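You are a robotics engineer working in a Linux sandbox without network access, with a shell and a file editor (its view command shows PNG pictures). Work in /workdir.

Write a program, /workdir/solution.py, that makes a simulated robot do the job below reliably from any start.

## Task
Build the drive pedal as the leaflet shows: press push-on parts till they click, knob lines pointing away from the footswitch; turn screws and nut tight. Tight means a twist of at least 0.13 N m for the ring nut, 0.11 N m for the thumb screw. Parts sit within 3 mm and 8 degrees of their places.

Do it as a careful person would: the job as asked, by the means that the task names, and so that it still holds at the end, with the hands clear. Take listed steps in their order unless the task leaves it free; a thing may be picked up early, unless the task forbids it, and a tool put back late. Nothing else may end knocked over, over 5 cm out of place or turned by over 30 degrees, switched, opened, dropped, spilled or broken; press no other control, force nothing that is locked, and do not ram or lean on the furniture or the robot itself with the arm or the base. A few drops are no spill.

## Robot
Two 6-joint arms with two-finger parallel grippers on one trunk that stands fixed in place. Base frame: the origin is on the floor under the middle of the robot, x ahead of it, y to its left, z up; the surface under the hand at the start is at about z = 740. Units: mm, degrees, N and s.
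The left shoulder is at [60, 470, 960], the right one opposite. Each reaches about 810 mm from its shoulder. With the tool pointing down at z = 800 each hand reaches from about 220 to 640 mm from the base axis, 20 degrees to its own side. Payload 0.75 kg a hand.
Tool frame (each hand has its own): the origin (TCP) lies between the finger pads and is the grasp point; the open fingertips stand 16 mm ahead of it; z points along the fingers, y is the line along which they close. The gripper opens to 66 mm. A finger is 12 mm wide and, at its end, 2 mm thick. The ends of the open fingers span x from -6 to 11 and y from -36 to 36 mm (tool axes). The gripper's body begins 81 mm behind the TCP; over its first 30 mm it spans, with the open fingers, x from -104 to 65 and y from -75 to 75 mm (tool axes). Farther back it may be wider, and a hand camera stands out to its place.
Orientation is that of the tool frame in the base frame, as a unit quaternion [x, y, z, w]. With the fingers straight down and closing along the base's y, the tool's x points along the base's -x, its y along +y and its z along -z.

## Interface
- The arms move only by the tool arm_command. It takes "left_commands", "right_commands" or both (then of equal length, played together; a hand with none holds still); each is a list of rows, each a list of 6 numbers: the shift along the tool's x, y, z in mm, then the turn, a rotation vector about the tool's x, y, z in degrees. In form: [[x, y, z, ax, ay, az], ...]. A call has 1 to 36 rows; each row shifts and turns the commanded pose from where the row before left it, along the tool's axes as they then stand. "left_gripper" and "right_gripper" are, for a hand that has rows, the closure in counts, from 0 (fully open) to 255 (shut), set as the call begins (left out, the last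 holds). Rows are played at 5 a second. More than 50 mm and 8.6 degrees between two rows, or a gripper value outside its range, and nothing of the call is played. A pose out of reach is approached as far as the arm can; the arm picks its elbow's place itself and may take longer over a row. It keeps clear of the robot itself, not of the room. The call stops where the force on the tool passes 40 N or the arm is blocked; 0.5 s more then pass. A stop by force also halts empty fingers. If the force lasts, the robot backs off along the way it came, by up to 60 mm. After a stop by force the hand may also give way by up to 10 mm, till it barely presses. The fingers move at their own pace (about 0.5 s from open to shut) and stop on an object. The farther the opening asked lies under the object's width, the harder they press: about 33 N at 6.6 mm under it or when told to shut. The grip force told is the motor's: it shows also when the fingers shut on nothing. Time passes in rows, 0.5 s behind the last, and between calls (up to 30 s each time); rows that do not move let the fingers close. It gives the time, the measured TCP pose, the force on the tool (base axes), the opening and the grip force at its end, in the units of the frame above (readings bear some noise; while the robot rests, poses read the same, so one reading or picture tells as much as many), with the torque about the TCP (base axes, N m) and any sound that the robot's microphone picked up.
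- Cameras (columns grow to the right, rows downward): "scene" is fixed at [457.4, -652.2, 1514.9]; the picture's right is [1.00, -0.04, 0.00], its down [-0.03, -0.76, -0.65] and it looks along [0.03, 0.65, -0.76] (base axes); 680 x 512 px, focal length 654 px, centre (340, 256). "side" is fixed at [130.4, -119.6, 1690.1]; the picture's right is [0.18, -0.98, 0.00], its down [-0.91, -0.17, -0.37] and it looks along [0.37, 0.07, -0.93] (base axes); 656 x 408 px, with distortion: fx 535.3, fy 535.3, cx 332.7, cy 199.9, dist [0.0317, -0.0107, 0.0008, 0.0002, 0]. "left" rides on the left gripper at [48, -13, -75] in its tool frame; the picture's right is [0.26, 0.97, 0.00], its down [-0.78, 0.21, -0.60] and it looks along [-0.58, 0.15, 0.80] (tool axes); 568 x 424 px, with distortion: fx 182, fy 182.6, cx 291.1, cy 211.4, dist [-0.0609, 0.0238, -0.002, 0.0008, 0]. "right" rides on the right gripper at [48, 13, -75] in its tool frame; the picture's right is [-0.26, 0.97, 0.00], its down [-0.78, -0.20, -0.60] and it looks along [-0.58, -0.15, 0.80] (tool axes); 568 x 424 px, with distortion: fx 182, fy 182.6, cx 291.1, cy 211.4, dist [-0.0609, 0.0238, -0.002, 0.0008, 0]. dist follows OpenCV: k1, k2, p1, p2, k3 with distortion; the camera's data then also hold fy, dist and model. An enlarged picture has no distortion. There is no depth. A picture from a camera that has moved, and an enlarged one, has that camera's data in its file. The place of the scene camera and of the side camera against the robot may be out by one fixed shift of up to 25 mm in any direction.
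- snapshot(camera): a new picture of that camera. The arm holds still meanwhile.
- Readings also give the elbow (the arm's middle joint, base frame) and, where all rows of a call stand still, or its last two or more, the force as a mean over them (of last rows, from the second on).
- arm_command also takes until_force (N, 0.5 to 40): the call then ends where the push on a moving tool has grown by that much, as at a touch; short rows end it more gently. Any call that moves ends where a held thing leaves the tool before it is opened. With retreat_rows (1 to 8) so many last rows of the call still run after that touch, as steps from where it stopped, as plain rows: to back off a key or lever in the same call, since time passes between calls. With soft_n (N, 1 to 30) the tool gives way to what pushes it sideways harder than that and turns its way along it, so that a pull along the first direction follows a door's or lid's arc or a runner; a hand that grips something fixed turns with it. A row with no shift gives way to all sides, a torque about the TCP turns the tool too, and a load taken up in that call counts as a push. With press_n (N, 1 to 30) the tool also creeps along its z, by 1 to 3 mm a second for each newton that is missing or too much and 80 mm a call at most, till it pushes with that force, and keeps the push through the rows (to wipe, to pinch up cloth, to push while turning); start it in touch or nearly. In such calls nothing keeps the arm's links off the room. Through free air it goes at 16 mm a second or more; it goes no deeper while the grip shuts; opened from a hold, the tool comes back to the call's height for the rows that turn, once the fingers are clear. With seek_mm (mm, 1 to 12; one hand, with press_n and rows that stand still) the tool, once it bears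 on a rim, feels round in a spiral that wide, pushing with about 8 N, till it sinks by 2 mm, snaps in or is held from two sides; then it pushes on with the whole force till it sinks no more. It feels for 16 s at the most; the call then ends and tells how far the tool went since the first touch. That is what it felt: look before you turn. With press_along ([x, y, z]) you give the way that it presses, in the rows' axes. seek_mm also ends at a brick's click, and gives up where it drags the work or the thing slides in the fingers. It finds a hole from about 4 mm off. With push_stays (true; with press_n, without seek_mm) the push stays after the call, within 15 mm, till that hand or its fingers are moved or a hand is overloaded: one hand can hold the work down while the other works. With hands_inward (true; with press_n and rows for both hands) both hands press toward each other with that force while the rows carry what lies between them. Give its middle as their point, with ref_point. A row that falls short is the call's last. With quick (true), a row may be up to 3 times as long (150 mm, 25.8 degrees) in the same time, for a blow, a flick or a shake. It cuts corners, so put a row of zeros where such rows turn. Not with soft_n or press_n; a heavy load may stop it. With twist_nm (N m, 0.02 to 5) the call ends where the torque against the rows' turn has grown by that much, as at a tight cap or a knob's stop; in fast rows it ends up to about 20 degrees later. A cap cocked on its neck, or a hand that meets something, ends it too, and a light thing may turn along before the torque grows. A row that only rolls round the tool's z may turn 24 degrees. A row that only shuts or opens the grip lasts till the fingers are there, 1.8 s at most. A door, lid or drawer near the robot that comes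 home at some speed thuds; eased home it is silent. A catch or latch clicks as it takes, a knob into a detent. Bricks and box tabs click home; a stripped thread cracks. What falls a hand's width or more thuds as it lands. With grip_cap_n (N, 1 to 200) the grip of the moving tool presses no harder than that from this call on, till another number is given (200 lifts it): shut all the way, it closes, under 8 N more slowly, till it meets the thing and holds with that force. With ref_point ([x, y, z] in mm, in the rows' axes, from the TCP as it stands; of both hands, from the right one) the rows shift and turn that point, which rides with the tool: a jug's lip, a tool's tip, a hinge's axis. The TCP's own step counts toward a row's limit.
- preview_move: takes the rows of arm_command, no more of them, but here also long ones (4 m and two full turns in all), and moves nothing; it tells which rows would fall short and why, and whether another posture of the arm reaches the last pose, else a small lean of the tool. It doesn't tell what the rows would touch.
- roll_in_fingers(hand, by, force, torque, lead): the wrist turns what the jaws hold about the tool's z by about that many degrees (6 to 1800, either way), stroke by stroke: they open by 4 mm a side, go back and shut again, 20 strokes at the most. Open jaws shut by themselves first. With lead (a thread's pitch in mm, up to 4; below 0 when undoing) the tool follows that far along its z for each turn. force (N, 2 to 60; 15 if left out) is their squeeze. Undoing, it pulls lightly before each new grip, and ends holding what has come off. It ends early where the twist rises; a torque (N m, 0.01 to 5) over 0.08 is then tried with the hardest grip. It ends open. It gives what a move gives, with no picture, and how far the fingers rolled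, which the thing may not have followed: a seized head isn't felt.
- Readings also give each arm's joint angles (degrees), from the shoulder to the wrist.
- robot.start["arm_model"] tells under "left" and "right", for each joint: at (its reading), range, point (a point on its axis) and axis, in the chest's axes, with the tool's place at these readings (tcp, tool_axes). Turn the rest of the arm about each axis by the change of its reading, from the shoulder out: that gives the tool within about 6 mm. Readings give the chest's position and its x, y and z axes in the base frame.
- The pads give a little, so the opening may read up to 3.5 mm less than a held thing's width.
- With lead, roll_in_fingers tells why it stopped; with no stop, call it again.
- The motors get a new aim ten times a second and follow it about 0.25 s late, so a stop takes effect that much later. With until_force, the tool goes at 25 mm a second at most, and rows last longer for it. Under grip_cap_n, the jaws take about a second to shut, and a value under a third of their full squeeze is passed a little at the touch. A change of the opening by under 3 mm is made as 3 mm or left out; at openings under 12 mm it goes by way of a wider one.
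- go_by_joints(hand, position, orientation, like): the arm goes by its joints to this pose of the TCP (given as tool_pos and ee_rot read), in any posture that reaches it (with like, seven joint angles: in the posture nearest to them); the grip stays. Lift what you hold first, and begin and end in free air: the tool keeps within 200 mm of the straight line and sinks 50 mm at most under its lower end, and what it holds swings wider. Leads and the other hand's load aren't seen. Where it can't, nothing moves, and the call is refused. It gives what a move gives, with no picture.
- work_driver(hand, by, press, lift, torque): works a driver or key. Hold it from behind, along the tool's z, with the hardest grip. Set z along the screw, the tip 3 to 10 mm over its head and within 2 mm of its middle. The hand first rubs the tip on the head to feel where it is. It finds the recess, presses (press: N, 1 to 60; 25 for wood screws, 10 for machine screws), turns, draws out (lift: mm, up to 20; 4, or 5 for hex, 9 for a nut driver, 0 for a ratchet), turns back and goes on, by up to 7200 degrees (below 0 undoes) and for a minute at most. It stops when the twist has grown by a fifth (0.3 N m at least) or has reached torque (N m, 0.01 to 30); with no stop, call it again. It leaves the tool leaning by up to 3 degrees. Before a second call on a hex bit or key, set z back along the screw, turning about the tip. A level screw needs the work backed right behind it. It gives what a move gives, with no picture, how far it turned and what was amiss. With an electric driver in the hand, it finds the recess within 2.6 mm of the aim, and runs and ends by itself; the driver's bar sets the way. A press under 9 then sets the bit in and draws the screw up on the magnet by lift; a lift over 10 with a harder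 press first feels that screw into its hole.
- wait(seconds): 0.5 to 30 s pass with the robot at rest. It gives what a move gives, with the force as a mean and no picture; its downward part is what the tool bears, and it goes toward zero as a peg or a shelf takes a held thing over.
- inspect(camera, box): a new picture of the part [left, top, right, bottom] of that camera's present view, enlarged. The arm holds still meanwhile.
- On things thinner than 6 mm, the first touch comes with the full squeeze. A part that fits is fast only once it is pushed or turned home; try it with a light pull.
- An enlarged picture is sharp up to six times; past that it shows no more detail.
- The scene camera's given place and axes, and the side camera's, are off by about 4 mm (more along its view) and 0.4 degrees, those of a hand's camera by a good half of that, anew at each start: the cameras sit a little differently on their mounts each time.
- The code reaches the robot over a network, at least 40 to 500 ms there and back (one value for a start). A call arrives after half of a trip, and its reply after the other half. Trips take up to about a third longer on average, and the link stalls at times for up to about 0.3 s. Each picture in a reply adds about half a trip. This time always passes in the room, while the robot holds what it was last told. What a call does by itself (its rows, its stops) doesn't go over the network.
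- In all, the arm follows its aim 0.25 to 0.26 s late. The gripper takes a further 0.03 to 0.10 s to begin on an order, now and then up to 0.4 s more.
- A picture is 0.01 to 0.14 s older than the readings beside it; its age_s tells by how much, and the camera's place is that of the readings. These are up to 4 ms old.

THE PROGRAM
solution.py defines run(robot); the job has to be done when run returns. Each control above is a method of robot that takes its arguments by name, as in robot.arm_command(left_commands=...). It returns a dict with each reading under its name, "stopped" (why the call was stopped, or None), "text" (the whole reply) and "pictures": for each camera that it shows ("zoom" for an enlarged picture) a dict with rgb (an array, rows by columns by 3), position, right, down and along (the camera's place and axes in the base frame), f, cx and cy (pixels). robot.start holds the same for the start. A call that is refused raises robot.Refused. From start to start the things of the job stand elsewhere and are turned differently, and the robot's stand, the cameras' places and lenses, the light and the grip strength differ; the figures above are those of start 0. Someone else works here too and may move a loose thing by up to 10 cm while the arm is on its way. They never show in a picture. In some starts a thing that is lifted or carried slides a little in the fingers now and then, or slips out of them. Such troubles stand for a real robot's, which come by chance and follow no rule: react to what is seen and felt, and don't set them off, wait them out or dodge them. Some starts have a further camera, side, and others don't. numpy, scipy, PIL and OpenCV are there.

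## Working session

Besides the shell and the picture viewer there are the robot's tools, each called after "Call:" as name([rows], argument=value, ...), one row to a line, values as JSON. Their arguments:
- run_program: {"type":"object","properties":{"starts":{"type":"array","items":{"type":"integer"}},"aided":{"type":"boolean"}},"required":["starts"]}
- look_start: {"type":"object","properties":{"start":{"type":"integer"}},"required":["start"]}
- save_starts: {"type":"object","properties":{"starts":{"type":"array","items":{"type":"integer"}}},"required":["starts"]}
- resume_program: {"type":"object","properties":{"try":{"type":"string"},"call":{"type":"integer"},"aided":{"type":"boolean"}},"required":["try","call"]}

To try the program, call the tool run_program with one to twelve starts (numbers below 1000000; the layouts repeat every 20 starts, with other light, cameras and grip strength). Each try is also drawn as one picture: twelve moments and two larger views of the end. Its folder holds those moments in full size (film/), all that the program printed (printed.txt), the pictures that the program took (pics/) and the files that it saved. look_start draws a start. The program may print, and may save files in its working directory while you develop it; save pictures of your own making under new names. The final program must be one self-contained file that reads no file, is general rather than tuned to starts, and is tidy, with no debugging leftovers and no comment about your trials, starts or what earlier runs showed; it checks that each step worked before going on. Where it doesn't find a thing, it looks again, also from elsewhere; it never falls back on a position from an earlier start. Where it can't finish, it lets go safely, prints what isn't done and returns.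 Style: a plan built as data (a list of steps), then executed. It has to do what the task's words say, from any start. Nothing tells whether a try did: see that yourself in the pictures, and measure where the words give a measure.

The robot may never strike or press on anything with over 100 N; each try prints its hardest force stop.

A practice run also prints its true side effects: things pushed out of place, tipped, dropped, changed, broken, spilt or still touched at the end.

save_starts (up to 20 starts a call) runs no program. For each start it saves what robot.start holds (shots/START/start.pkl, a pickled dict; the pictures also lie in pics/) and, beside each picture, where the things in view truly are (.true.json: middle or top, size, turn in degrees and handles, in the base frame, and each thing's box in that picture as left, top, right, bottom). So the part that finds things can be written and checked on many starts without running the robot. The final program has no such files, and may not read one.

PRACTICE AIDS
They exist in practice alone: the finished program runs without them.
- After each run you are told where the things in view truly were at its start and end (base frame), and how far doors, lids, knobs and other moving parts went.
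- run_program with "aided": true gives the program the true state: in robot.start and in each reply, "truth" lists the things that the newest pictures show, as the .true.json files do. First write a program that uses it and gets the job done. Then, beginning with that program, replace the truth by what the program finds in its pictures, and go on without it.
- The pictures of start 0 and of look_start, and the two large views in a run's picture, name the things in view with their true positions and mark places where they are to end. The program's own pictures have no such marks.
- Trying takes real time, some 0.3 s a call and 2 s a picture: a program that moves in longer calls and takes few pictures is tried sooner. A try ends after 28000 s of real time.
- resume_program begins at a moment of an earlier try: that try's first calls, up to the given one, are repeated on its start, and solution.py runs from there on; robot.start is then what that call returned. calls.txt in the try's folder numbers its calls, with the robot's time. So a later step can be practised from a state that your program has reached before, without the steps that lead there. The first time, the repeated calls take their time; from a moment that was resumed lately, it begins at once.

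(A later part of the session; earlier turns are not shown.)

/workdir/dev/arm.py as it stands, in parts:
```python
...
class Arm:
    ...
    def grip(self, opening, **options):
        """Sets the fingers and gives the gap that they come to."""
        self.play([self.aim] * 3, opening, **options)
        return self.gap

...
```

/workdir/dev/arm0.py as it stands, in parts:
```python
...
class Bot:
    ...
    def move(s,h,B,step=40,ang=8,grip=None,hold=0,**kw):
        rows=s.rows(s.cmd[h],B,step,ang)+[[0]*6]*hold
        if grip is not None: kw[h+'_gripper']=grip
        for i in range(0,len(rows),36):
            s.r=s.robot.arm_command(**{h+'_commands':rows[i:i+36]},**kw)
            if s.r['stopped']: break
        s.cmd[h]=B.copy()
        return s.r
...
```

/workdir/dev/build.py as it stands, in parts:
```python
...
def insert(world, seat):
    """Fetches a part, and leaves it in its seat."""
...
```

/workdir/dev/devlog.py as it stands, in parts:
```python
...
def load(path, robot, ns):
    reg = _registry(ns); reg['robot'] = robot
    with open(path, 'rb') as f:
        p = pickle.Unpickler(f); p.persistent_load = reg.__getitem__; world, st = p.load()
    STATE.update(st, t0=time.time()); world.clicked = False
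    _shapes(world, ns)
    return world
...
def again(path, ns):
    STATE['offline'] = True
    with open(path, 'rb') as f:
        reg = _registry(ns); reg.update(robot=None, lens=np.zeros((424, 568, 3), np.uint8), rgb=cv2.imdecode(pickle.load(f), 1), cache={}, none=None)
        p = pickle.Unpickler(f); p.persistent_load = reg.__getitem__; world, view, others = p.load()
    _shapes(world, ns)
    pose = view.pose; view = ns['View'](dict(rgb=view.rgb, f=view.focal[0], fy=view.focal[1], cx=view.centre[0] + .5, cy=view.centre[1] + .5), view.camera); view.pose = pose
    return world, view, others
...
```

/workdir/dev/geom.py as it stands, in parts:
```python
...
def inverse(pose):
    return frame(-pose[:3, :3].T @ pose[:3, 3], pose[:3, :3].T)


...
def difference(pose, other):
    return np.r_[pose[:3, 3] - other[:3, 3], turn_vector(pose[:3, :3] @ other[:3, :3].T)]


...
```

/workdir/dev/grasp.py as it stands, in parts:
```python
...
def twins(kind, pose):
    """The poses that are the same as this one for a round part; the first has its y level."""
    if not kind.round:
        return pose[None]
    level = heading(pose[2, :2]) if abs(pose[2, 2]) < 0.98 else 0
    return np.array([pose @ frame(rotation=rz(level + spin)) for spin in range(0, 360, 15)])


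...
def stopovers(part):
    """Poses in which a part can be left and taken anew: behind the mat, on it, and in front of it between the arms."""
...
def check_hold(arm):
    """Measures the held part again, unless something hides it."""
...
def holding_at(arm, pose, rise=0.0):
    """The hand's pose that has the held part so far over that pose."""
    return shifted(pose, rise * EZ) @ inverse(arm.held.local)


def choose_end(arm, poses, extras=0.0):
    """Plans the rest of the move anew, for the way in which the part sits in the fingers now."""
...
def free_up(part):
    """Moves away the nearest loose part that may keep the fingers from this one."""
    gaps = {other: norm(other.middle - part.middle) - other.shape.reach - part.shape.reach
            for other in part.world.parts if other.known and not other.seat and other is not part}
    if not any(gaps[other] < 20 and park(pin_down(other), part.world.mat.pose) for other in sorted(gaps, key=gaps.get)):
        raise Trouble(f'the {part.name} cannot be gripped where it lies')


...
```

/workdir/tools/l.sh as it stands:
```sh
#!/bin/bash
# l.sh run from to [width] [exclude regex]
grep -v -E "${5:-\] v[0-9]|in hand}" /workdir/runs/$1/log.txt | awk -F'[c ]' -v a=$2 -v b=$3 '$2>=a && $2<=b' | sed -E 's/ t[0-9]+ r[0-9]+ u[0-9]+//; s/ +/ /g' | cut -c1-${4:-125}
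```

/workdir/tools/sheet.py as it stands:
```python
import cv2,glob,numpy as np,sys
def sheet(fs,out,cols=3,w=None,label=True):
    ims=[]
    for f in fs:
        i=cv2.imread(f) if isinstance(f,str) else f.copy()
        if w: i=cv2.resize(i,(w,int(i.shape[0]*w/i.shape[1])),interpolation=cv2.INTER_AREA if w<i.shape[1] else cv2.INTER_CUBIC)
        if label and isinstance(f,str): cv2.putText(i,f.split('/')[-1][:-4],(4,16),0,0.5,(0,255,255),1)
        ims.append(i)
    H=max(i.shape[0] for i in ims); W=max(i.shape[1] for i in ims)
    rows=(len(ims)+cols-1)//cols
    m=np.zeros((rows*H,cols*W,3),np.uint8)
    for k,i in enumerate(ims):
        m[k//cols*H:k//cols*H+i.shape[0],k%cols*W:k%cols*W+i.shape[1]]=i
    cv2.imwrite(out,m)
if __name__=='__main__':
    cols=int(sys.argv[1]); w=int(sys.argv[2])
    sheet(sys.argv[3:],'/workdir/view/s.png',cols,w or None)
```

```bash
cd /workdir; cat > /tmp/t6.py <<'EOF'
import sys,os,time; sys.path.insert(0,'/workdir/dev'); os.chdir('/tmp')
import build as M, devlog, grasp
from build import *
w,view,others=devlog.again('/workdir/runs/042_start69/k0183.pkl',vars(M))
arm=w.arms[1]
grasp.look_at=lambda a,p: view
check_hold(arm); print(difference(arm.held.local, inverse(arm.move.grip.pose)))
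old=arm.move
try: choose_end(arm, twins(arm.held.kind, arm.move.end)); print('end', arm.move.cost, holding_at(arm,arm.move.end)[:3,2])
except Trouble as e: print(e)
arm.move=old; t=time.time()
choose_end(arm, *zip(*[(twin, cost) for pose, cost in stopovers(arm.held) for twin in twins(arm.held.kind, pose)]))
print('aside', arm.move.cost, arm.move.end[:3,2], arm.move.end[:3,3], holding_at(arm,arm.move.end)[:3,2], time.time()-t)
w=devlog.load(f'/workdir/runs/042_start61/p1.state',None,vars(M))
grasp.pin_down=lambda p:p; grasp.take=lambda p,m: print('take',p.name,m.cost,m.end[:3,3]); grasp.set_down=lambda a: None
for p in w.parts:
    if p.known and p.name in('knob','cap'):
        try: free_up(p)
        except Trouble as e: print(e)
EOF
python3 /tmp/t6.py
```

```text
[ 3.71 -0.27 -2.45  0.08 39.58  0.02]
the screw sits badly in the fingers
aside 13.744280100756121 [0.01 0.64 0.77] [349.54 -60.74 755.66] [-0.   -0.17 -0.98] 0.5257539749145508
the cap cannot be gripped where it lies
the knob cannot be gripped where it lies
the knob cannot be gripped where it lies
the knob cannot be gripped where it lies
```

Call:
run_program(starts=[72,73,74,75,76,77,78,79,80,81,82,83])

```text
start 72: the program ran to its end; ended at 4519 s after 2086 calls; force stops 3, the hardest at 52 N; side effects: none; picture: runs/045_start72/film.png
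truly, at the start (base frame, mm): block battery middle [397.0, 193.0, 752.0], turned 78.0 degrees; circuit board middle [530.0, 126.0, 781.0], turned -90.0 degrees; pedal shell middle [530.0, 40.0, 766.0], turned -90.0 degrees; nylon washer middle [545.0, -150.0, 758.0], turned -90.0 degrees; transistor middle [538.0, -176.0, 754.0], turned -56.0 degrees; transistor middle [575.0, -226.0, 754.0], turned 80.0 degrees; transistor middle [534.0, -135.0, 754.0], turned -138.0 degrees; blue capacitor middle [545.0, -233.0, 754.0], turned 155.0 degrees; yellow capacitor middle [638.0, -293.0, 754.0], turned 129.0 degrees; red lamp middle [573.0, -303.0, 753.0], turned 53.0 degrees; ring nut middle [545.0, -205.0, 761.0], turned -90.0 degrees; footswitch cap middle [359.0, -178.0, 746.0], turned -31.0 degrees; pointer knob middle [432.0, -158.0, 757.0], turned -106.0 degrees; pointer knob middle [299.0, -300.0, 748.0], turned 48.0 degrees; pointer knob middle [481.0, -241.0, 757.0], turned -38.0 degrees; thumb screw middle [643.0, -161.0, 757.0], turned 68.0 degrees
truly, at the end (base frame, mm): block battery middle [385.0, -134.0, 765.0], turned -93.0 degrees; circuit board middle [462.0, -138.0, 790.0], turned -93.0 degrees; pedal shell middle [448.0, -137.0, 776.0], turned -93.0 degrees; nylon washer middle [413.0, -135.0, 793.0], turned -5.0 degrees; transistor middle [461.0, -138.0, 776.0], turned -3.0 degrees; transistor middle [462.0, -120.0, 776.0], turned 85.0 degrees; transistor middle [460.0, -156.0, 776.0], turned 178.0 degrees; blue capacitor middle [437.0, -118.0, 777.0], turned 42.0 degrees; yellow capacitor middle [435.0, -154.0, 777.0], turned 71.0 degrees; red lamp middle [436.0, -136.0, 782.0], turned -49.0 degrees; ring nut middle [413.0, -135.0, 799.0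], turned -40.0 degrees; footswitch cap middle [412.0, -135.0, 812.0], turned 162.0 degrees; pointer knob middle [508.0, -155.0, 804.0], turned -88.0 degrees; pointer knob middle [488.0, -139.0, 803.0], turned -91.0 degrees; pointer knob middle [486.0, -121.0, 803.0], turned -94.0 degrees; thumb screw middle [537.0, -142.0, 766.0], turned 85.0 degrees
GAVE UP 21 the knob is not in its place

start 73: the program ran to its end; ended at 1716 s after 775 calls; force stops 1, the hardest at 42 N; side effects: none; picture: runs/045_start73/film.png
truly, at the start (base frame, mm): block battery middle [405.0, 161.0, 755.0], turned -140.0 degrees; circuit board middle [518.0, 159.0, 779.0], turned 81.0 degrees; pedal shell middle [530.0, 40.0, 766.0], turned -90.0 degrees; nylon washer middle [545.0, -150.0, 758.0], turned -90.0 degrees; transistor middle [540.0, -173.0, 753.0], turned -6.0 degrees; transistor middle [575.0, -279.0, 753.0], turned -26.0 degrees; transistor middle [692.0, -245.0, 745.0], turned 47.0 degrees; blue capacitor middle [597.0, -174.0, 754.0], turned -2.0 degrees; yellow capacitor middle [653.0, -338.0, 745.0], turned 165.0 degrees; red lamp middle [615.0, -320.0, 770.0], turned -90.0 degrees; ring nut middle [545.0, -205.0, 761.0], turned -90.0 degrees; footswitch cap middle [339.0, -108.0, 746.0], turned -18.0 degrees; pointer knob middle [448.0, -144.0, 757.0], turned 68.0 degrees; pointer knob middle [448.0, -258.0, 757.0], turned -139.0 degrees; pointer knob middle [394.0, -317.0, 749.0], turned -89.0 degrees; thumb screw middle [646.0, -189.0, 757.0], turned -134.0 degrees
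truly, at the end (base frame, mm): block battery middle [318.0, -167.0, 764.0], turned -88.0 degrees; circuit board middle [393.0, -169.0, 790.0], turned -93.0 degrees; pedal shell middle [379.0, -64.0, 766.0], turned -88.0 degrees; nylon washer middle [400.0, -254.0, 758.0], turned -88.0 degrees; transistor middle [393.0, -151.0, 777.0], turned -169.0 degrees; transistor middle [392.0, -169.0, 777.0], turned -4.0 degrees; transistor middle [391.0, -187.0, 777.0], turned -106.0 degrees; blue capacitor middle [453.0, -275.0, 754.0], turned 2.0 degrees; yellow capacitor middle [653.0, -338.0, 745.0], turned 165.0 degrees; red lamp middle [367.0, -168.0, 781.0], turned -111.0 degrees; ring nut middle [403.0, -309.0, 761.0], turned -87.0 degrees; footswitch cap middle [349.0, -298.0, 755.0], turned -91.0 degrees; pointer knob middle [303.0, -252.0, 757.0], turned 70.0 degrees; pointer knob middle [309.0, -366.0, 757.0], turned -136.0 degrees; pointer knob middle [345.0, -418.0, 757.0], turned 143.0 degrees; thumb screw middle [288.0, -312.0, 757.0], turned 93.0 degrees
GAVE UP 7 the lamp is not home

start 74: the program ran to its end; ended at 5251 s after 1757 calls; force stops 0; side effects: none; picture: runs/045_start74/film.png
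truly, at the start (base frame, mm): block battery middle [425.0, 143.0, 757.0], turned 180.0 degrees; circuit board middle [530.0, 126.0, 781.0], turned -90.0 degrees; pedal shell middle [530.0, 40.0, 766.0], turned -90.0 degrees; nylon washer middle [545.0, -150.0, 758.0], turned -90.0 degrees; transistor middle [654.0, 78.0, 745.0], turned -128.0 degrees; transistor middle [664.0, -253.0, 745.0], turned -56.0 degrees; transistor middle [638.0, -175.0, 754.0], turned 89.0 degrees; blue capacitor middle [656.0, -202.0, 745.0], turned 82.0 degrees; yellow capacitor middle [576.0, -283.0, 754.0], turned -133.0 degrees; red lamp middle [615.0, -320.0, 770.0], turned -90.0 degrees; ring nut middle [545.0, -205.0, 761.0], turned -90.0 degrees; footswitch cap middle [386.0, -109.0, 746.0], turned -89.0 degrees; pointer knob middle [503.0, -208.0, 757.0], turned 102.0 degrees; pointer knob middle [421.0, -393.0, 748.0], turned -135.0 degrees; pointer knob middle [495.0, -418.0, 748.0], turned 70.0 degrees; thumb screw middle [524.0, -120.0, 757.0], turned 109.0 degrees
truly, at the end (base frame, mm): block battery middle [425.0, 143.0, 757.0], turned 180.0 degrees; circuit board middle [530.0, 126.0, 781.0], turned -90.0 degrees; pedal shell middle [530.0, 40.0, 766.0], turned -90.0 degrees; nylon washer middle [545.0, -150.0, 758.0], turned -90.0 degrees; transistor middle [654.0, 78.0, 745.0], turned -128.0 degrees; transistor middle [664.0, -253.0, 745.0], turned -56.0 degrees; transistor middle [638.0, -175.0, 754.0], turned 89.0 degrees; blue capacitor middle [656.0, -202.0, 745.0], turned 82.0 degrees; yellow capacitor middle [576.0, -283.0, 754.0], turned -133.0 degrees; red lamp middle [615.0, -320.0, 770.0], turned -90.0 degrees; ring nut middle [545.0, -205.0, 761.0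], turned -90.0 degrees; footswitch cap middle [386.0, -109.0, 746.0], turned -89.0 degrees; pointer knob middle [503.0, -208.0, 757.0], turned 102.0 degrees; pointer knob middle [421.0, -393.0, 748.0], turned -135.0 degrees; pointer knob middle [495.0, -418.0, 748.0], turned 70.0 degrees; thumb screw middle [524.0, -120.0, 757.0], turned 109.0 degrees
GAVE UP 0 a screw is not to be seen

start 75: the program ran to its end; ended at 2186 s after 922 calls; force stops 0; side effects: pj screw0 is still touched; pj card is still touched; picture: runs/045_start75/film.png
truly, at the start (base frame, mm): block battery middle [358.0, 32.0, 748.0], turned -13.0 degrees; circuit board middle [547.0, 108.0, 779.0], turned 69.0 degrees; pedal shell middle [530.0, -10.0, 766.0], turned -90.0 degrees; nylon washer middle [545.0, -200.0, 758.0], turned -90.0 degrees; transistor middle [696.0, -297.0, 745.0], turned 104.0 degrees; transistor middle [567.0, -322.0, 753.0], turned -108.0 degrees; transistor middle [578.0, -59.0, 753.0], turned -140.0 degrees; blue capacitor middle [643.0, -231.0, 754.0], turned -86.0 degrees; yellow capacitor middle [615.0, -332.0, 766.0], turned -90.0 degrees; red lamp middle [521.0, -349.0, 753.0], turned -28.0 degrees; ring nut middle [545.0, -255.0, 761.0], turned -90.0 degrees; footswitch cap middle [443.0, -238.0, 755.0], turned 65.0 degrees; pointer knob middle [505.0, -225.0, 757.0], turned 71.0 degrees; pointer knob middle [506.0, -379.0, 757.0], turned 97.0 degrees; pointer knob middle [426.0, -351.0, 757.0], turned -21.0 degrees; thumb screw middle [571.0, -183.0, 757.0], turned -45.0 degrees
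truly, at the end (base frame, mm): block battery middle [348.0, -200.0, 764.0], turned -88.0 degrees; circuit board middle [426.0, -196.0, 786.0], turned -88.0 degrees; pedal shell middle [410.0, -197.0, 773.0], turned -88.0 degrees; nylon washer middle [430.0, -287.0, 758.0], turned -88.0 degrees; transistor middle [424.0, -196.0, 773.0], turned -89.0 degrees; transistor middle [425.0, -214.0, 773.0], turned -134.0 degrees; transistor middle [424.0, -178.0, 773.0], turned -163.0 degrees; blue capacitor middle [399.0, -179.0, 775.0], turned -135.0 degrees; yellow capacitor middle [400.0, -215.0, 775.0], turned -138.0 degrees; red lamp middle [399.0, -197.0, 779.0], turned -13.0 degrees; ring nut middle [432.0, -342.0, 761.0], turned -88.0 degrees; footswitch cap middle [329.0, -329.0, 755.0], turned 66.0 degrees; pointer knob middle [390.0, -314.0, 757.0], turned 73.0 degrees; pointer knob middle [398.0, -467.0, 757.0], turned 99.0 degrees; pointer knob middle [317.0, -442.0, 757.0], turned -19.0 degrees; thumb screw middle [516.0, -190.0, 793.0], turned -35.0 degrees
GAVE UP 13 the screw sits badly in the fingers

start 76: the program ran to its end; ended at 4208 s after 1915 calls; force stops 1, the hardest at 49 N; side effects: none; picture: runs/045_start76/film.png
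truly, at the start (base frame, mm): block battery middle [348.0, 26.0, 748.0], turned 109.0 degrees; circuit board middle [530.0, 126.0, 781.0], turned -90.0 degrees; pedal shell middle [530.0, 40.0, 766.0], turned -90.0 degrees; nylon washer middle [545.0, -150.0, 758.0], turned -90.0 degrees; transistor middle [572.0, -220.0, 754.0], turned 162.0 degrees; transistor middle [658.0, -192.0, 745.0], turned 56.0 degrees; transistor middle [656.0, -265.0, 745.0], turned -163.0 degrees; blue capacitor middle [568.0, -172.0, 754.0], turned 158.0 degrees; yellow capacitor middle [615.0, -282.0, 766.0], turned -90.0 degrees; red lamp middle [520.0, -295.0, 753.0], turned -87.0 degrees; ring nut middle [545.0, -205.0, 761.0], turned -90.0 degrees; footswitch cap middle [361.0, -185.0, 746.0], turned 50.0 degrees; pointer knob middle [431.0, -190.0, 757.0], turned -173.0 degrees; pointer knob middle [355.0, -348.0, 748.0], turned -130.0 degrees; pointer knob middle [505.0, -242.0, 757.0], turned -161.0 degrees; thumb screw middle [525.0, -159.0, 757.0], turned 85.0 degrees
truly, at the end (base frame, mm): block battery middle [467.0, -57.0, 764.0], turned -91.0 degrees; circuit board middle [544.0, -59.0, 787.0], turned -92.0 degrees; pedal shell middle [530.0, -59.0, 773.0], turned -91.0 degrees; nylon washer middle [496.0, -58.0, 791.0], turned 166.0 degrees; transistor middle [543.0, -77.0, 774.0], turned 148.0 degrees; transistor middle [544.0, -41.0, 774.0], turned 145.0 degrees; transistor middle [543.0, -59.0, 774.0], turned -95.0 degrees; blue capacitor middle [519.0, -40.0, 775.0], turned 74.0 degrees; yellow capacitor middle [518.0, -76.0, 775.0], turned 44.0 degrees; red lamp middle [518.0, -58.0, 779.0], turned -120.0 degrees; ring nut middle [495.0, -58.0, 797.0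], turned 102.0 degrees; footswitch cap middle [495.0, -58.0, 810.0], turned 43.0 degrees; pointer knob middle [591.0, -75.0, 800.0], turned -94.0 degrees; pointer knob middle [570.0, -60.0, 800.0], turned -94.0 degrees; pointer knob middle [591.0, -46.0, 800.0], turned -92.0 degrees; thumb screw middle [619.0, -61.0, 761.0], turned 118.0 degrees
built; troubles 6

start 77: the program ran to its end; ended at 2785 s after 1203 calls; force stops 1, the hardest at 40 N; side effects: none; picture: runs/045_start77/film.png
truly, at the start (base frame, mm): block battery middle [395.0, 177.0, 753.0], turned 3.0 degrees; circuit board middle [571.0, 141.0, 781.0], turned 70.0 degrees; pedal shell middle [563.0, 25.0, 766.0], turned -93.0 degrees; nylon washer middle [545.0, -150.0, 758.0], turned -90.0 degrees; transistor middle [571.0, -234.0, 753.0], turned -141.0 degrees; transistor middle [574.0, -125.0, 753.0], turned 104.0 degrees; transistor middle [588.0, -210.0, 753.0], turned 101.0 degrees; blue capacitor middle [517.0, -273.0, 754.0], turned -159.0 degrees; yellow capacitor middle [565.0, -288.0, 754.0], turned 145.0 degrees; red lamp middle [615.0, -320.0, 770.0], turned -90.0 degrees; ring nut middle [545.0, -205.0, 761.0], turned -90.0 degrees; footswitch cap middle [418.0, -166.0, 755.0], turned 94.0 degrees; pointer knob middle [369.0, -223.0, 748.0], turned 0.0 degrees; pointer knob middle [463.0, -289.0, 757.0], turned -105.0 degrees; pointer knob middle [405.0, -327.0, 748.0], turned -115.0 degrees; thumb screw middle [639.0, -130.0, 757.0], turned -101.0 degrees
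truly, at the end (base frame, mm): block battery middle [304.0, -170.0, 764.0], turned -85.0 degrees; circuit board middle [382.0, -163.0, 786.0], turned -85.0 degrees; pedal shell middle [366.0, -165.0, 773.0], turned -85.0 degrees; nylon washer middle [391.0, -253.0, 758.0], turned -85.0 degrees; transistor middle [382.0, -181.0, 773.0], turned -160.0 degrees; transistor middle [381.0, -163.0, 773.0], turned -26.0 degrees; transistor middle [379.0, -145.0, 773.0], turned -164.0 degrees; blue capacitor middle [354.0, -147.0, 775.0], turned -151.0 degrees; yellow capacitor middle [357.0, -183.0, 775.0], turned -67.0 degrees; red lamp middle [356.0, -165.0, 779.0], turned -143.0 degrees; ring nut middle [396.0, -308.0, 761.0], turned -85.0 degrees; footswitch cap middle [278.0, -278.0, 755.0], turned 113.0 degrees; pointer knob middle [342.0, -273.0, 757.0], turned -85.0 degrees; pointer knob middle [323.0, -399.0, 757.0], turned -100.0 degrees; pointer knob middle [321.0, -328.0, 757.0], turned -85.0 degrees; thumb screw middle [484.0, -225.0, 757.0], turned -86.0 degrees
GAVE UP 13 the screw sits badly in the fingers

start 78: the program ran to its end; ended at 4249 s after 1870 calls; force stops 0; side effects: none; picture: runs/045_start78/film.png
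truly, at the start (base frame, mm): block battery middle [347.0, 38.0, 748.0], turned -77.0 degrees; circuit board middle [569.0, 138.0, 781.0], turned -75.0 degrees; pedal shell middle [530.0, 40.0, 766.0], turned -90.0 degrees; nylon washer middle [545.0, -150.0, 758.0], turned -90.0 degrees; transistor middle [587.0, -198.0, 753.0], turned -4.0 degrees; transistor middle [663.0, -99.0, 744.0], turned -31.0 degrees; transistor middle [591.0, -124.0, 753.0], turned -6.0 degrees; blue capacitor middle [528.0, -130.0, 754.0], turned 13.0 degrees; yellow capacitor middle [695.0, -282.0, 745.0], turned -18.0 degrees; red lamp middle [591.0, -330.0, 753.0], turned -13.0 degrees; ring nut middle [545.0, -205.0, 761.0], turned -90.0 degrees; footswitch cap middle [501.0, -213.0, 755.0], turned 107.0 degrees; pointer knob middle [448.0, -181.0, 757.0], turned -178.0 degrees; pointer knob middle [314.0, -246.0, 748.0], turned -83.0 degrees; pointer knob middle [499.0, -261.0, 757.0], turned 25.0 degrees; thumb screw middle [665.0, -216.0, 748.0], turned -5.0 degrees
truly, at the end (base frame, mm): block battery middle [467.0, -63.0, 764.0], turned -90.0 degrees; circuit board middle [545.0, -62.0, 787.0], turned -90.0 degrees; pedal shell middle [531.0, -62.0, 773.0], turned -90.0 degrees; nylon washer middle [496.0, -62.0, 791.0], turned -8.0 degrees; transistor middle [544.0, -80.0, 774.0], turned 175.0 degrees; transistor middle [544.0, -62.0, 774.0], turned 106.0 degrees; transistor middle [544.0, -44.0, 774.0], turned 35.0 degrees; blue capacitor middle [519.0, -44.0, 775.0], turned 53.0 degrees; yellow capacitor middle [519.0, -80.0, 775.0], turned 156.0 degrees; red lamp middle [519.0, -62.0, 779.0], turned -10.0 degrees; ring nut middle [496.0, -62.0, 797.0], turned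 138.0 degrees; footswitch cap middle [496.0, -62.0, 810.0], turned 18.0 degrees; pointer knob middle [592.0, -48.0, 800.0], turned -91.0 degrees; pointer knob middle [571.0, -62.0, 800.0], turned -90.0 degrees; pointer knob middle [592.0, -77.0, 800.0], turned -89.0 degrees; thumb screw middle [440.0, -62.0, 761.0], turned -118.0 degrees
built; troubles 6

start 79: the program ran to its end; ended at 2090 s after 875 calls; force stops 0; side effects: pj screw0 is still touched; pj card is still touched; picture: runs/045_start79/film.png
truly, at the start (base frame, mm): block battery middle [417.0, 142.0, 757.0], turned 11.0 degrees; circuit board middle [530.0, 126.0, 781.0], turned -90.0 degrees; pedal shell middle [501.0, 21.0, 766.0], turned 90.0 degrees; nylon washer middle [545.0, -150.0, 758.0], turned -90.0 degrees; transistor middle [660.0, -181.0, 745.0], turned -11.0 degrees; transistor middle [529.0, -123.0, 753.0], turned -62.0 degrees; transistor middle [673.0, -271.0, 745.0], turned -26.0 degrees; blue capacitor middle [583.0, -196.0, 754.0], turned 42.0 degrees; yellow capacitor middle [615.0, -282.0, 766.0], turned -90.0 degrees; red lamp middle [571.0, -291.0, 753.0], turned -33.0 degrees; ring nut middle [545.0, -205.0, 761.0], turned -90.0 degrees; footswitch cap middle [362.0, -215.0, 746.0], turned -73.0 degrees; pointer knob middle [357.0, -129.0, 748.0], turned 73.0 degrees; pointer knob middle [377.0, -284.0, 748.0], turned 127.0 degrees; pointer knob middle [439.0, -407.0, 748.0], turned 116.0 degrees; thumb screw middle [708.0, -279.0, 748.0], turned -70.0 degrees
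truly, at the end (base frame, mm): block battery middle [319.0, -167.0, 764.0], turned -87.0 degrees; circuit board middle [396.0, -164.0, 786.0], turned -88.0 degrees; pedal shell middle [380.0, -165.0, 773.0], turned -88.0 degrees; nylon washer middle [400.0, -255.0, 758.0], turned -88.0 degrees; transistor middle [394.0, -146.0, 773.0], turned 108.0 degrees; transistor middle [395.0, -164.0, 773.0], turned 153.0 degrees; transistor middle [395.0, -182.0, 773.0], turned -105.0 degrees; blue capacitor middle [369.0, -147.0, 775.0], turned 48.0 degrees; yellow capacitor middle [371.0, -183.0, 775.0], turned -101.0 degrees; red lamp middle [370.0, -165.0, 779.0], turned -13.0 degrees; ring nut middle [402.0, -310.0, 761.0], turned -88.0 degrees; footswitch cap middle [294.0, -434.0, 755.0], turned 124.0 degrees; pointer knob middle [328.0, -380.0, 757.0], turned -28.0 degrees; pointer knob middle [338.0, -312.0, 757.0], turned -91.0 degrees; pointer knob middle [285.0, -289.0, 757.0], turned -89.0 degrees; thumb screw middle [490.0, -160.0, 793.0], turned -89.0 degrees
GAVE UP 13 the screw sits badly in the fingers

start 80: the program ran to its end; ended at 1811 s after 781 calls; force stops 0; side effects: pj shell is still touched; pj screw1 is still touched; picture: runs/045_start80/film.png
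truly, at the start (base frame, mm): block battery middle [395.0, 115.0, 753.0], turned -48.0 degrees; circuit board middle [530.0, 126.0, 781.0], turned -90.0 degrees; pedal shell middle [530.0, 40.0, 766.0], turned -90.0 degrees; nylon washer middle [545.0, -150.0, 758.0], turned -90.0 degrees; transistor middle [543.0, -234.0, 753.0], turned -134.0 degrees; transistor middle [674.0, -281.0, 745.0], turned -11.0 degrees; transistor middle [559.0, -126.0, 753.0], turned 75.0 degrees; blue capacitor middle [533.0, -165.0, 754.0], turned -156.0 degrees; yellow capacitor middle [615.0, -282.0, 766.0], turned -90.0 degrees; red lamp middle [585.0, -308.0, 753.0], turned 54.0 degrees; ring nut middle [545.0, -205.0, 761.0], turned -90.0 degrees; footswitch cap middle [402.0, -141.0, 751.0], turned 76.0 degrees; pointer knob middle [509.0, -202.0, 757.0], turned -177.0 degrees; pointer knob middle [424.0, -260.0, 757.0], turned 173.0 degrees; pointer knob middle [465.0, -331.0, 757.0], turned -53.0 degrees; thumb screw middle [587.0, -228.0, 757.0], turned 124.0 degrees
truly, at the end (base frame, mm): block battery middle [316.0, -172.0, 764.0], turned -89.0 degrees; circuit board middle [394.0, -170.0, 786.0], turned -89.0 degrees; pedal shell middle [378.0, -170.0, 773.0], turned -89.0 degrees; nylon washer middle [396.0, -259.0, 758.0], turned -81.0 degrees; transistor middle [392.0, -152.0, 773.0], turned 91.0 degrees; transistor middle [393.0, -188.0, 773.0], turned -85.0 degrees; transistor middle [392.0, -170.0, 773.0], turned -25.0 degrees; blue capacitor middle [367.0, -152.0, 775.0], turned -178.0 degrees; yellow capacitor middle [368.0, -188.0, 775.0], turned 90.0 degrees; red lamp middle [367.0, -170.0, 779.0], turned -164.0 degrees; ring nut middle [398.0, -314.0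, 761.0], turned -88.0 degrees; footswitch cap middle [281.0, -280.0, 755.0], turned -145.0 degrees; pointer knob middle [361.0, -313.0, 757.0], turned -176.0 degrees; pointer knob middle [278.0, -373.0, 757.0], turned 175.0 degrees; pointer knob middle [322.0, -442.0, 757.0], turned -51.0 degrees; thumb screw middle [441.0, -336.0, 757.0], turned 127.0 degrees
GAVE UP 13 the screw sits badly in the fingers

start 81: the program ran to its end; ended at 2456 s after 1008 calls; force stops 1, the hardest at 41 N; side effects: pj screw1 is still touched; pj card is still touched; picture: runs/045_start81/film.png
truly, at the start (base frame, mm): block battery middle [441.0, 226.0, 756.0], turned -165.0 degrees; circuit board middle [530.0, 126.0, 781.0], turned -90.0 degrees; pedal shell middle [530.0, 40.0, 766.0], turned -90.0 degrees; nylon washer middle [545.0, -150.0, 758.0], turned -90.0 degrees; transistor middle [578.0, -147.0, 753.0], turned 141.0 degrees; transistor middle [592.0, -201.0, 753.0], turned -177.0 degrees; transistor middle [654.0, -156.0, 744.0], turned -17.0 degrees; blue capacitor middle [533.0, -132.0, 754.0], turned 88.0 degrees; yellow capacitor middle [578.0, -326.0, 754.0], turned 162.0 degrees; red lamp middle [615.0, -320.0, 770.0], turned -90.0 degrees; ring nut middle [545.0, -205.0, 761.0], turned -90.0 degrees; footswitch cap middle [378.0, -184.0, 746.0], turned -115.0 degrees; pointer knob middle [346.0, -136.0, 748.0], turned 153.0 degrees; pointer knob middle [367.0, -350.0, 748.0], turned -81.0 degrees; pointer knob middle [327.0, -280.0, 748.0], turned -158.0 degrees; thumb screw middle [640.0, -253.0, 757.0], turned 116.0 degrees
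truly, at the end (base frame, mm): block battery middle [316.0, -171.0, 764.0], turned -88.0 degrees; circuit board middle [394.0, -167.0, 786.0], turned -88.0 degrees; pedal shell middle [378.0, -168.0, 773.0], turned -88.0 degrees; nylon washer middle [398.0, -257.0, 758.0], turned -88.0 degrees; transistor middle [393.0, -185.0, 773.0], turned -29.0 degrees; transistor middle [393.0, -167.0, 773.0], turned -56.0 degrees; transistor middle [392.0, -149.0, 773.0], turned 93.0 degrees; blue capacitor middle [367.0, -150.0, 775.0], turned 107.0 degrees; yellow capacitor middle [368.0, -186.0, 775.0], turned -52.0 degrees; red lamp middle [368.0, -168.0, 779.0], turned 17.0 degrees; ring nut middle [400.0, -312.0, 761.0], turned -88.0 degrees; footswitch cap middle [288.0, -369.0, 755.0], turned -83.0 degrees; pointer knob middle [339.0, -394.0, 757.0], turned -91.0 degrees; pointer knob middle [291.0, -436.0, 757.0], turned -91.0 degrees; pointer knob middle [297.0, -303.0, 757.0], turned -88.0 degrees; thumb screw middle [590.0, -291.0, 750.0], turned -6.0 degrees
GAVE UP 13 the screw sits badly in the fingers

start 82: the program ran to its end; ended at 3388 s after 1549 calls; force stops 0; side effects: none; picture: runs/045_start82/film.png
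truly, at the start (base frame, mm): block battery middle [446.0, 149.0, 757.0], turned 34.0 degrees; circuit board middle [530.0, 76.0, 781.0], turned -90.0 degrees; pedal shell middle [530.0, -10.0, 766.0], turned -90.0 degrees; nylon washer middle [545.0, -200.0, 758.0], turned -90.0 degrees; transistor middle [660.0, -333.0, 745.0], turned 166.0 degrees; transistor middle [643.0, -191.0, 753.0], turned 128.0 degrees; transistor middle [541.0, -225.0, 753.0], turned 84.0 degrees; blue capacitor middle [658.0, -255.0, 745.0], turned 104.0 degrees; yellow capacitor middle [615.0, -332.0, 766.0], turned -90.0 degrees; red lamp middle [581.0, -335.0, 753.0], turned 39.0 degrees; ring nut middle [545.0, -255.0, 761.0], turned -90.0 degrees; footswitch cap middle [387.0, -270.0, 746.0], turned -167.0 degrees; pointer knob middle [500.0, -208.0, 757.0], turned -175.0 degrees; pointer knob middle [513.0, -356.0, 757.0], turned 154.0 degrees; pointer knob middle [458.0, -418.0, 748.0], turned 149.0 degrees; thumb screw middle [686.0, -272.0, 748.0], turned -149.0 degrees
truly, at the end (base frame, mm): block battery middle [465.0, -110.0, 764.0], turned -90.0 degrees; circuit board middle [543.0, -111.0, 787.0], turned -91.0 degrees; pedal shell middle [528.0, -110.0, 773.0], turned -91.0 degrees; nylon washer middle [494.0, -110.0, 791.0], turned 15.0 degrees; transistor middle [541.0, -129.0, 774.0], turned -172.0 degrees; transistor middle [542.0, -93.0, 774.0], turned 12.0 degrees; transistor middle [542.0, -111.0, 774.0], turned -139.0 degrees; blue capacitor middle [517.0, -92.0, 775.0], turned -167.0 degrees; yellow capacitor middle [516.0, -128.0, 775.0], turned -135.0 degrees; red lamp middle [517.0, -110.0, 779.0], turned 16.0 degrees; ring nut middle [494.0, -110.0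, 797.0], turned -76.0 degrees; footswitch cap middle [494.0, -110.0, 810.0], turned 118.0 degrees; pointer knob middle [569.0, -111.0, 800.0], turned -90.0 degrees; pointer knob middle [590.0, -97.0, 800.0], turned -89.0 degrees; pointer knob middle [589.0, -126.0, 800.0], turned -90.0 degrees; thumb screw middle [438.0, -109.0, 761.0], turned 71.0 degrees
built; troubles 0

start 83: the program ran to its end; ended at 1644 s after 768 calls; force stops 5, the hardest at 46 N; side effects: none; picture: runs/045_start83/film.png
truly, at the start (base frame, mm): block battery middle [406.0, 165.0, 754.0], turned 84.0 degrees; circuit board middle [562.0, 149.0, 780.0], turned -134.0 degrees; pedal shell middle [530.0, 40.0, 766.0], turned -90.0 degrees; nylon washer middle [545.0, -150.0, 758.0], turned -90.0 degrees; transistor middle [571.0, -133.0, 753.0], turned 179.0 degrees; transistor middle [709.0, -263.0, 745.0], turned -79.0 degrees; transistor middle [654.0, -181.0, 744.0], turned -3.0 degrees; blue capacitor middle [667.0, -127.0, 745.0], turned 16.0 degrees; yellow capacitor middle [668.0, -304.0, 745.0], turned 84.0 degrees; red lamp middle [615.0, -320.0, 770.0], turned -90.0 degrees; ring nut middle [545.0, -205.0, 761.0], turned -90.0 degrees; footswitch cap middle [388.0, -210.0, 746.0], turned 154.0 degrees; pointer knob middle [335.0, -124.0, 748.0], turned -157.0 degrees; pointer knob middle [434.0, -256.0, 757.0], turned 156.0 degrees; pointer knob middle [341.0, -336.0, 748.0], turned -168.0 degrees; thumb screw middle [521.0, -247.0, 757.0], turned 167.0 degrees
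truly, at the end (base frame, mm): block battery middle [314.0, -172.0, 764.0], turned -88.0 degrees; circuit board middle [392.0, -170.0, 786.0], turned -88.0 degrees; pedal shell middle [376.0, -69.0, 766.0], turned -89.0 degrees; nylon washer middle [395.0, -259.0, 758.0], turned -88.0 degrees; transistor middle [391.0, -170.0, 773.0], turned -57.0 degrees; transistor middle [391.0, -188.0, 773.0], turned -119.0 degrees; transistor middle [390.0, -152.0, 773.0], turned 93.0 degrees; blue capacitor middle [667.0, -127.0, 745.0], turned 16.0 degrees; yellow capacitor middle [668.0, -304.0, 745.0], turned 84.0 degrees; red lamp middle [366.0, -171.0, 779.0], turned 113.0 degrees; ring nut middle [397.0, -314.0, 761.0], turned -88.0 degrees; footswitch cap middle [308.0, -289.0, 755.0], turned -143.0 degrees; pointer knob middle [337.0, -410.0, 757.0], turned -91.0 degrees; pointer knob middle [288.0, -368.0, 757.0], turned 158.0 degrees; pointer knob middle [289.0, -438.0, 757.0], turned -91.0 degrees; thumb screw middle [377.0, -357.0, 757.0], turned -6.0 degrees
GAVE UP 7 the lamp is not home
```

```bash
cd /workdir; for s in 72 73 74 75 76 77 78 79 80 81 82 83; do echo "== $s: $(grep -E 'TROUBLE|STEP|  ! .*(force|blocked|thud|crack)' runs/045_start$s/log.txt | sed -E 's/^\[(c[0-9]+) [^]]*\] /\1 /; s/TROUBLE the //; s/c[0-9]+ STEP ([0-9]+).*/S\1/; s/  ! arm_command//' | cut -c1-50 | awk '/^S/{s=$0;next}{printf "%s%s; ", (s?"["s"] ":""), $0; s=""}')"; done
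```

```text
== 72: [S1] c122 fingers did not get the battery; [S13] c625  stopped in row 7 (right hand): the force on ; c625 arm was stopped (stopped in row 7 (right hand; c732 screw does not go in; [S15] c1030  stopped in row 4 (right hand): the force on; c1030 arm was stopped (stopped in row 4 (right han; [S21] c1623 knob is not in its place; c1673  stopped in row 6 (right hand): the force on; c1683 knob is not in its place; c1704 way is out of reach; c1706  stopped in row 11 (right hand): the arm was; c1706 arm was stopped (stopped in row 11 (right ha; c1920 knob does not go in; c2083 knob is not in its place; 
== 73: [S5] c523 transistor does not go in; [S7] c637 lamp is not home; c662 lamp is not home; c687 lamp is not home; c708  stopped in row 4 (right hand): the force on ; c712 lamp is not home; c742 lamp is not home; c772 lamp is not home; 
== 74: [S0] c306 TROUBLE a screw is not to be seen; c594 TROUBLE a screw is not to be seen; c883 TROUBLE a screw is not to be seen; c1172 TROUBLE a screw is not to be seen; c1464 TROUBLE a screw is not to be seen; c1754 TROUBLE a screw is not to be seen; 
== 75: [S2] c232 arm was stopped (stopped in row 8 (right hand; [S7] c490 fingers met something; c509 fingers met something; [S13] c833 way is out of reach; c912 way is out of reach; c913 screw sits badly in the fingers; c914 screw sits badly in the fingers; c915 screw sits badly in the fingers; c916 screw sits badly in the fingers; c917 screw sits badly in the fingers; c918 screw sits badly in the fingers; c919 screw sits badly in the fingers; c920 screw sits badly in the fingers; c921 screw sits badly in the fingers; c922 screw sits badly in the fingers; 
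== 76: [S1] c158 arm was stopped (stopped in row 15 (left hand; [S5] c426 transistor is not in its place; c444 fingers met something; [S7] c573  stopped in row 8 (right hand): the force on ; c573 arm was stopped (stopped in row 8 (right hand; [S15] c1182 screw does not go in; [S20] c1791 knob is not in its place; 
== 77: [S10] c548 battery is not in its place; c670 battery cannot be turned the right way; [S13] c944  stopped in row 14 (right hand): the force on; c944 arm was stopped (stopped in row 14 (right han; c967 screw has slipped; c1032 screw has slipped; c1089 screw sits badly in the fingers; c1146 screw sits badly in the fingers; c1196 screw sits badly in the fingers; 
== 78: [S7] c396 lamp cannot be gripped where it lies; c403 lamp cannot be gripped where it lies; c411 lamp cannot be gripped where it lies; c418 lamp cannot be gripped where it lies; [S13] c826 way is out of reach; [S15] c1196 screw sits badly in the fingers; 
== 79: [S2] c254 arm was stopped (stopped in row 6 (right hand; c303 battery is not in its place; [S5] c510 transistor does not go in; [S13] c864 way is out of reach; c865 screw sits badly in the fingers; c866 screw sits badly in the fingers; c867 screw sits badly in the fingers; c868 screw sits badly in the fingers; c869 screw sits badly in the fingers; c870 screw sits badly in the fingers; c871 screw sits badly in the fingers; c872 screw sits badly in the fingers; c873 screw sits badly in the fingers; c874 screw sits badly in the fingers; c875 screw sits badly in the fingers; 
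== 80: [S6] c501 transistor does not go in; [S13] c770 way is out of reach; c771 screw sits badly in the fingers; c772 screw sits badly in the fingers; c773 screw sits badly in the fingers; c774 screw sits badly in the fingers; c775 screw sits badly in the fingers; c776 screw sits badly in the fingers; c777 screw sits badly in the fingers; c778 screw sits badly in the fingers; c779 screw sits badly in the fingers; c780 screw sits badly in the fingers; c781 screw sits badly in the fingers; 
== 81: [S4] c483 fingers met something; [S6] c629 fingers met something; c647 fingers met something; [S7] c716 lamp is not home; c742 lamp is not home; c768 lamp is not home; c788  stopped in row 6 (right hand): the force on ; c792 lamp is not home; [S13] c997 way is out of reach; c998 screw sits badly in the fingers; c999 screw sits badly in the fingers; c1000 screw sits badly in the fingers; c1001 screw sits badly in the fingers; c1002 screw sits badly in the fingers; c1003 screw sits badly in the fingers; c1004 screw sits badly in the fingers; c1005 screw sits badly in the fingers; c1006 screw sits badly in the fingers; c1007 screw sits badly in the fingers; c1008 screw sits badly in the fingers; 
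== 82: 
== 83: [S4] c440 transistor does not go in; [S7] c624 lamp is not home; c646  stopped in row 5 (right hand): the force on ; c650 lamp is not home; c675  stopped in row 6 (right hand): the force on ; c679 lamp is not home; c703  stopped in row 5 (right hand): the force on ; c707 lamp is not home; c731  stopped in row 6 (right hand): the force on ; c735 lamp is not home; c759  stopped in row 5 (right hand): the force on ; c763 lamp is not home; 
```

```bash
cd /workdir; tools/l.sh 045_start80 735 772 150 '\] v[0-9]'; tools/l.sh 045_start79 845 865 150 '\] v[0-9]'; tail -8 runs/045_start79/trace.txt | cut -c1-170
```

```text
[c735] enter 15 12.75 [-0.83 -0.55 12.75 -0.21 0.24 -0.1 ] F [-2 -1 2] model [-1 -1 11]
[c736] enter 15 10.10 [-1.03 -0.59 10.1 -0.23 0.26 -0.09] F [2 2 2] model [-1 0 12]
[c737] sink 3 5.95 [-0.82 -0.2 5.95 0.04 0.04 -0.02] F [0 0 7] model [-5 -5 14]
[c738] sink 3 4.19 [-0.12 -0.21 4.19 0.11 -0.11 -0.01] F [ 0 -1 16] model [-7 -7 18]
[c739] sink 3 4.19 [-0.02 -0.09 4.19 0.18 -0.17 -0.02] F [-3 -1 16] model [-10 -9 20]
[c740] down (1.2964448139564715, 4.281216472821029, 0.4020804695359679)
[c743] sits shell 0.34 1.02 0.69 True
[c743] SAVED p12 call 743
[c743] STEP 13 fit the screw at (90, 0) on the plate
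[c747] direct screw 1.08
[c747] take screw right cost 1.08 z [ 0.17 0. -0.98] [-0.16 -0.01 -0.99] [0.35 0. 5.03] [ 398.9 -418.17 765.29]
[c753] at grip [ 0.54 -0.24 0.09 0.1 -0.45 0.22] [ 0. 0. -0.]
[c754] gap 14.50 16
[c756] slip search 0.55 0.55
[c756] in hand [ 0.25 -0.06 0.02 0.07 0.02 0.01]
[c758] slip search 0.50 0.52
[c758] in hand [-0. -0.01 0.03 0.06 0. 0.01]
[c762] slip search 0.44 0.59
[c762] in hand [ 1.41 0.24 -8.58 0.3 67.52 -0.15]
[c762] lined up [-0. 0.53 8.87 -1.36 67.5 -0.03]
[c769] slip search 0.21 0.65
[c769] in hand [-2.02 -0.81 3.19 1.39 96.1 1.87]
[c769] lined up [17.66 -0.46 28.25 0.68 93.12 -1.44]
[c770] TROUBLE the way is out of reach
[c771] new end inf
[c771] TROUBLE the screw sits badly in the fingers
[c772] new end inf
[c772] TROUBLE the screw sits badly in the fingers
[c845] slip search 0.10 0.58
[c845] in hand [-1.38 0.92 -1.62 1.42 -1.02 -1.17]
[c845] lined up [12.93 1.63 30.08 -0.84 -4.29 -0.54]
[c852] slip search 0.21 0.60
[c852] in hand [-0.09 -0.38 -2.75 0.85 -0.8 -1.29]
[c852] lined up [10.46 2.41 31.07 -0.73 -3.79 -0.29]
[c853] enter 7.90 40.73 [ 0.79 0.37 40.73 0.07 -0.03 -0.26] F [-5 -6 10] model [-11 -9 26]
[c854] enter 7.90 40.69 [ 1.21 0.65 40.69 0.01 -0.17 -0.18] F [-3 -4 11] model [-8 -7 20]
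[c863] slip search 0.51 0.66
[c863] in hand [-1. -1.55 5.26 3.04 93.72 7.93]
[c863] lined up [18.15 2.15 28.41 2.94 90.83 -0.03]
[c864] TROUBLE the way is out of reach
[c865] new end inf
[c865] TROUBLE the screw sits badly in the fingers
868 l p [330.7 436.9 901.5] aim-q [ 0.04 -0.54 -0.23 -0.   -0.29 -0.18] gap 66.0 F [ 0  0 -1] tw -0.03 q [ -5.9  -8.2 128.   -2.   60.8  -6.9]
869 l p [330.7 436.9 901.5] aim-q [ 0.04 -0.54 -0.23 -0.   -0.29 -0.18] gap 66.0 F [1 0 0] tw -0.01 q [ -5.9  -8.2 128.   -2.   60.8  -6.9]
870 l p [330.7 436.9 901.5] aim-q [ 0.04 -0.54 -0.23 -0.   -0.29 -0.18] gap 66.0 F [ 0  0 -1] tw 0.07 q [ -5.9  -8.2 128.   -2.   60.8  -6.9]
871 l p [330.7 436.9 901.5] aim-q [ 0.04 -0.54 -0.23 -0.   -0.29 -0.18] gap 66.0 F [0 0 0] tw 0.02 q [ -5.9  -8.2 128.   -2.   60.8  -6.9]
872 l p [330.7 436.9 901.5] aim-q [ 0.04 -0.54 -0.23 -0.   -0.29 -0.18] gap 66.0 F [0 0 0] tw 0.02 q [ -5.9  -8.2 128.   -2.   60.8  -6.9]
873 l p [330.7 436.9 901.5] aim-q [ 0.04 -0.54 -0.23 -0.   -0.29 -0.18] gap 66.0 F [0 0 0] tw 0.03 q [ -5.9  -8.2 128.   -2.   60.8  -6.9]
874 l p [330.7 436.9 901.5] aim-q [ 0.04 -0.54 -0.23 -0.   -0.29 -0.18] gap 66.0 F [0 0 0] tw -0.04 q [ -5.9  -8.2 128.   -2.   60.8  -6.9]
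875 l p [330.7 436.9 901.5] aim-q [ 0.04 -0.54 -0.23 -0.   -0.29 -0.18] gap 66.0 F [0 0 0] tw 0.00 q [ -5.9  -8.2 128.   -2.   60.8  -6.9]
```

```bash
cd /workdir; grep -E "^\[c(75[68]|762|769) .*\] v" runs/045_start80/log.txt | cut -c1-110; f=$(grep -E "^\[c(75[68]|762|769) .*\] v" runs/045_start80/log.txt | sed -E 's/.*\] v([0-9]+) .*/\1/' | xargs printf "runs/045_start80/v%04d.jpg "); python3 tools/sheet.py 3 560 $f
```

```text
[c756 t1750 r2173 u188] v198 r mat:0.77/0.1 screw:0.55/0.4 chi 1
[c758 t1758 r2181 u189] v199 r shell:0.75/1.0 screw:0.50/0.3 chi 5
[c762 t1764 r2188 u190] v200 r shell:0.80/1.2 chi 5
[c762 t1764 r2189 u190] v201 r shell:0.70/0.9 screw:0.61/0.4 chi 4
[c769 t1786 r2266 u191] v202 r shell:0.83/1.2 board:0.60/1.2 chi 14
[c769 t1786 r2267 u192] v203 r shell:0.80/0.5 board:0.61/0.6 screw:0.71/0.1 chi 5
```

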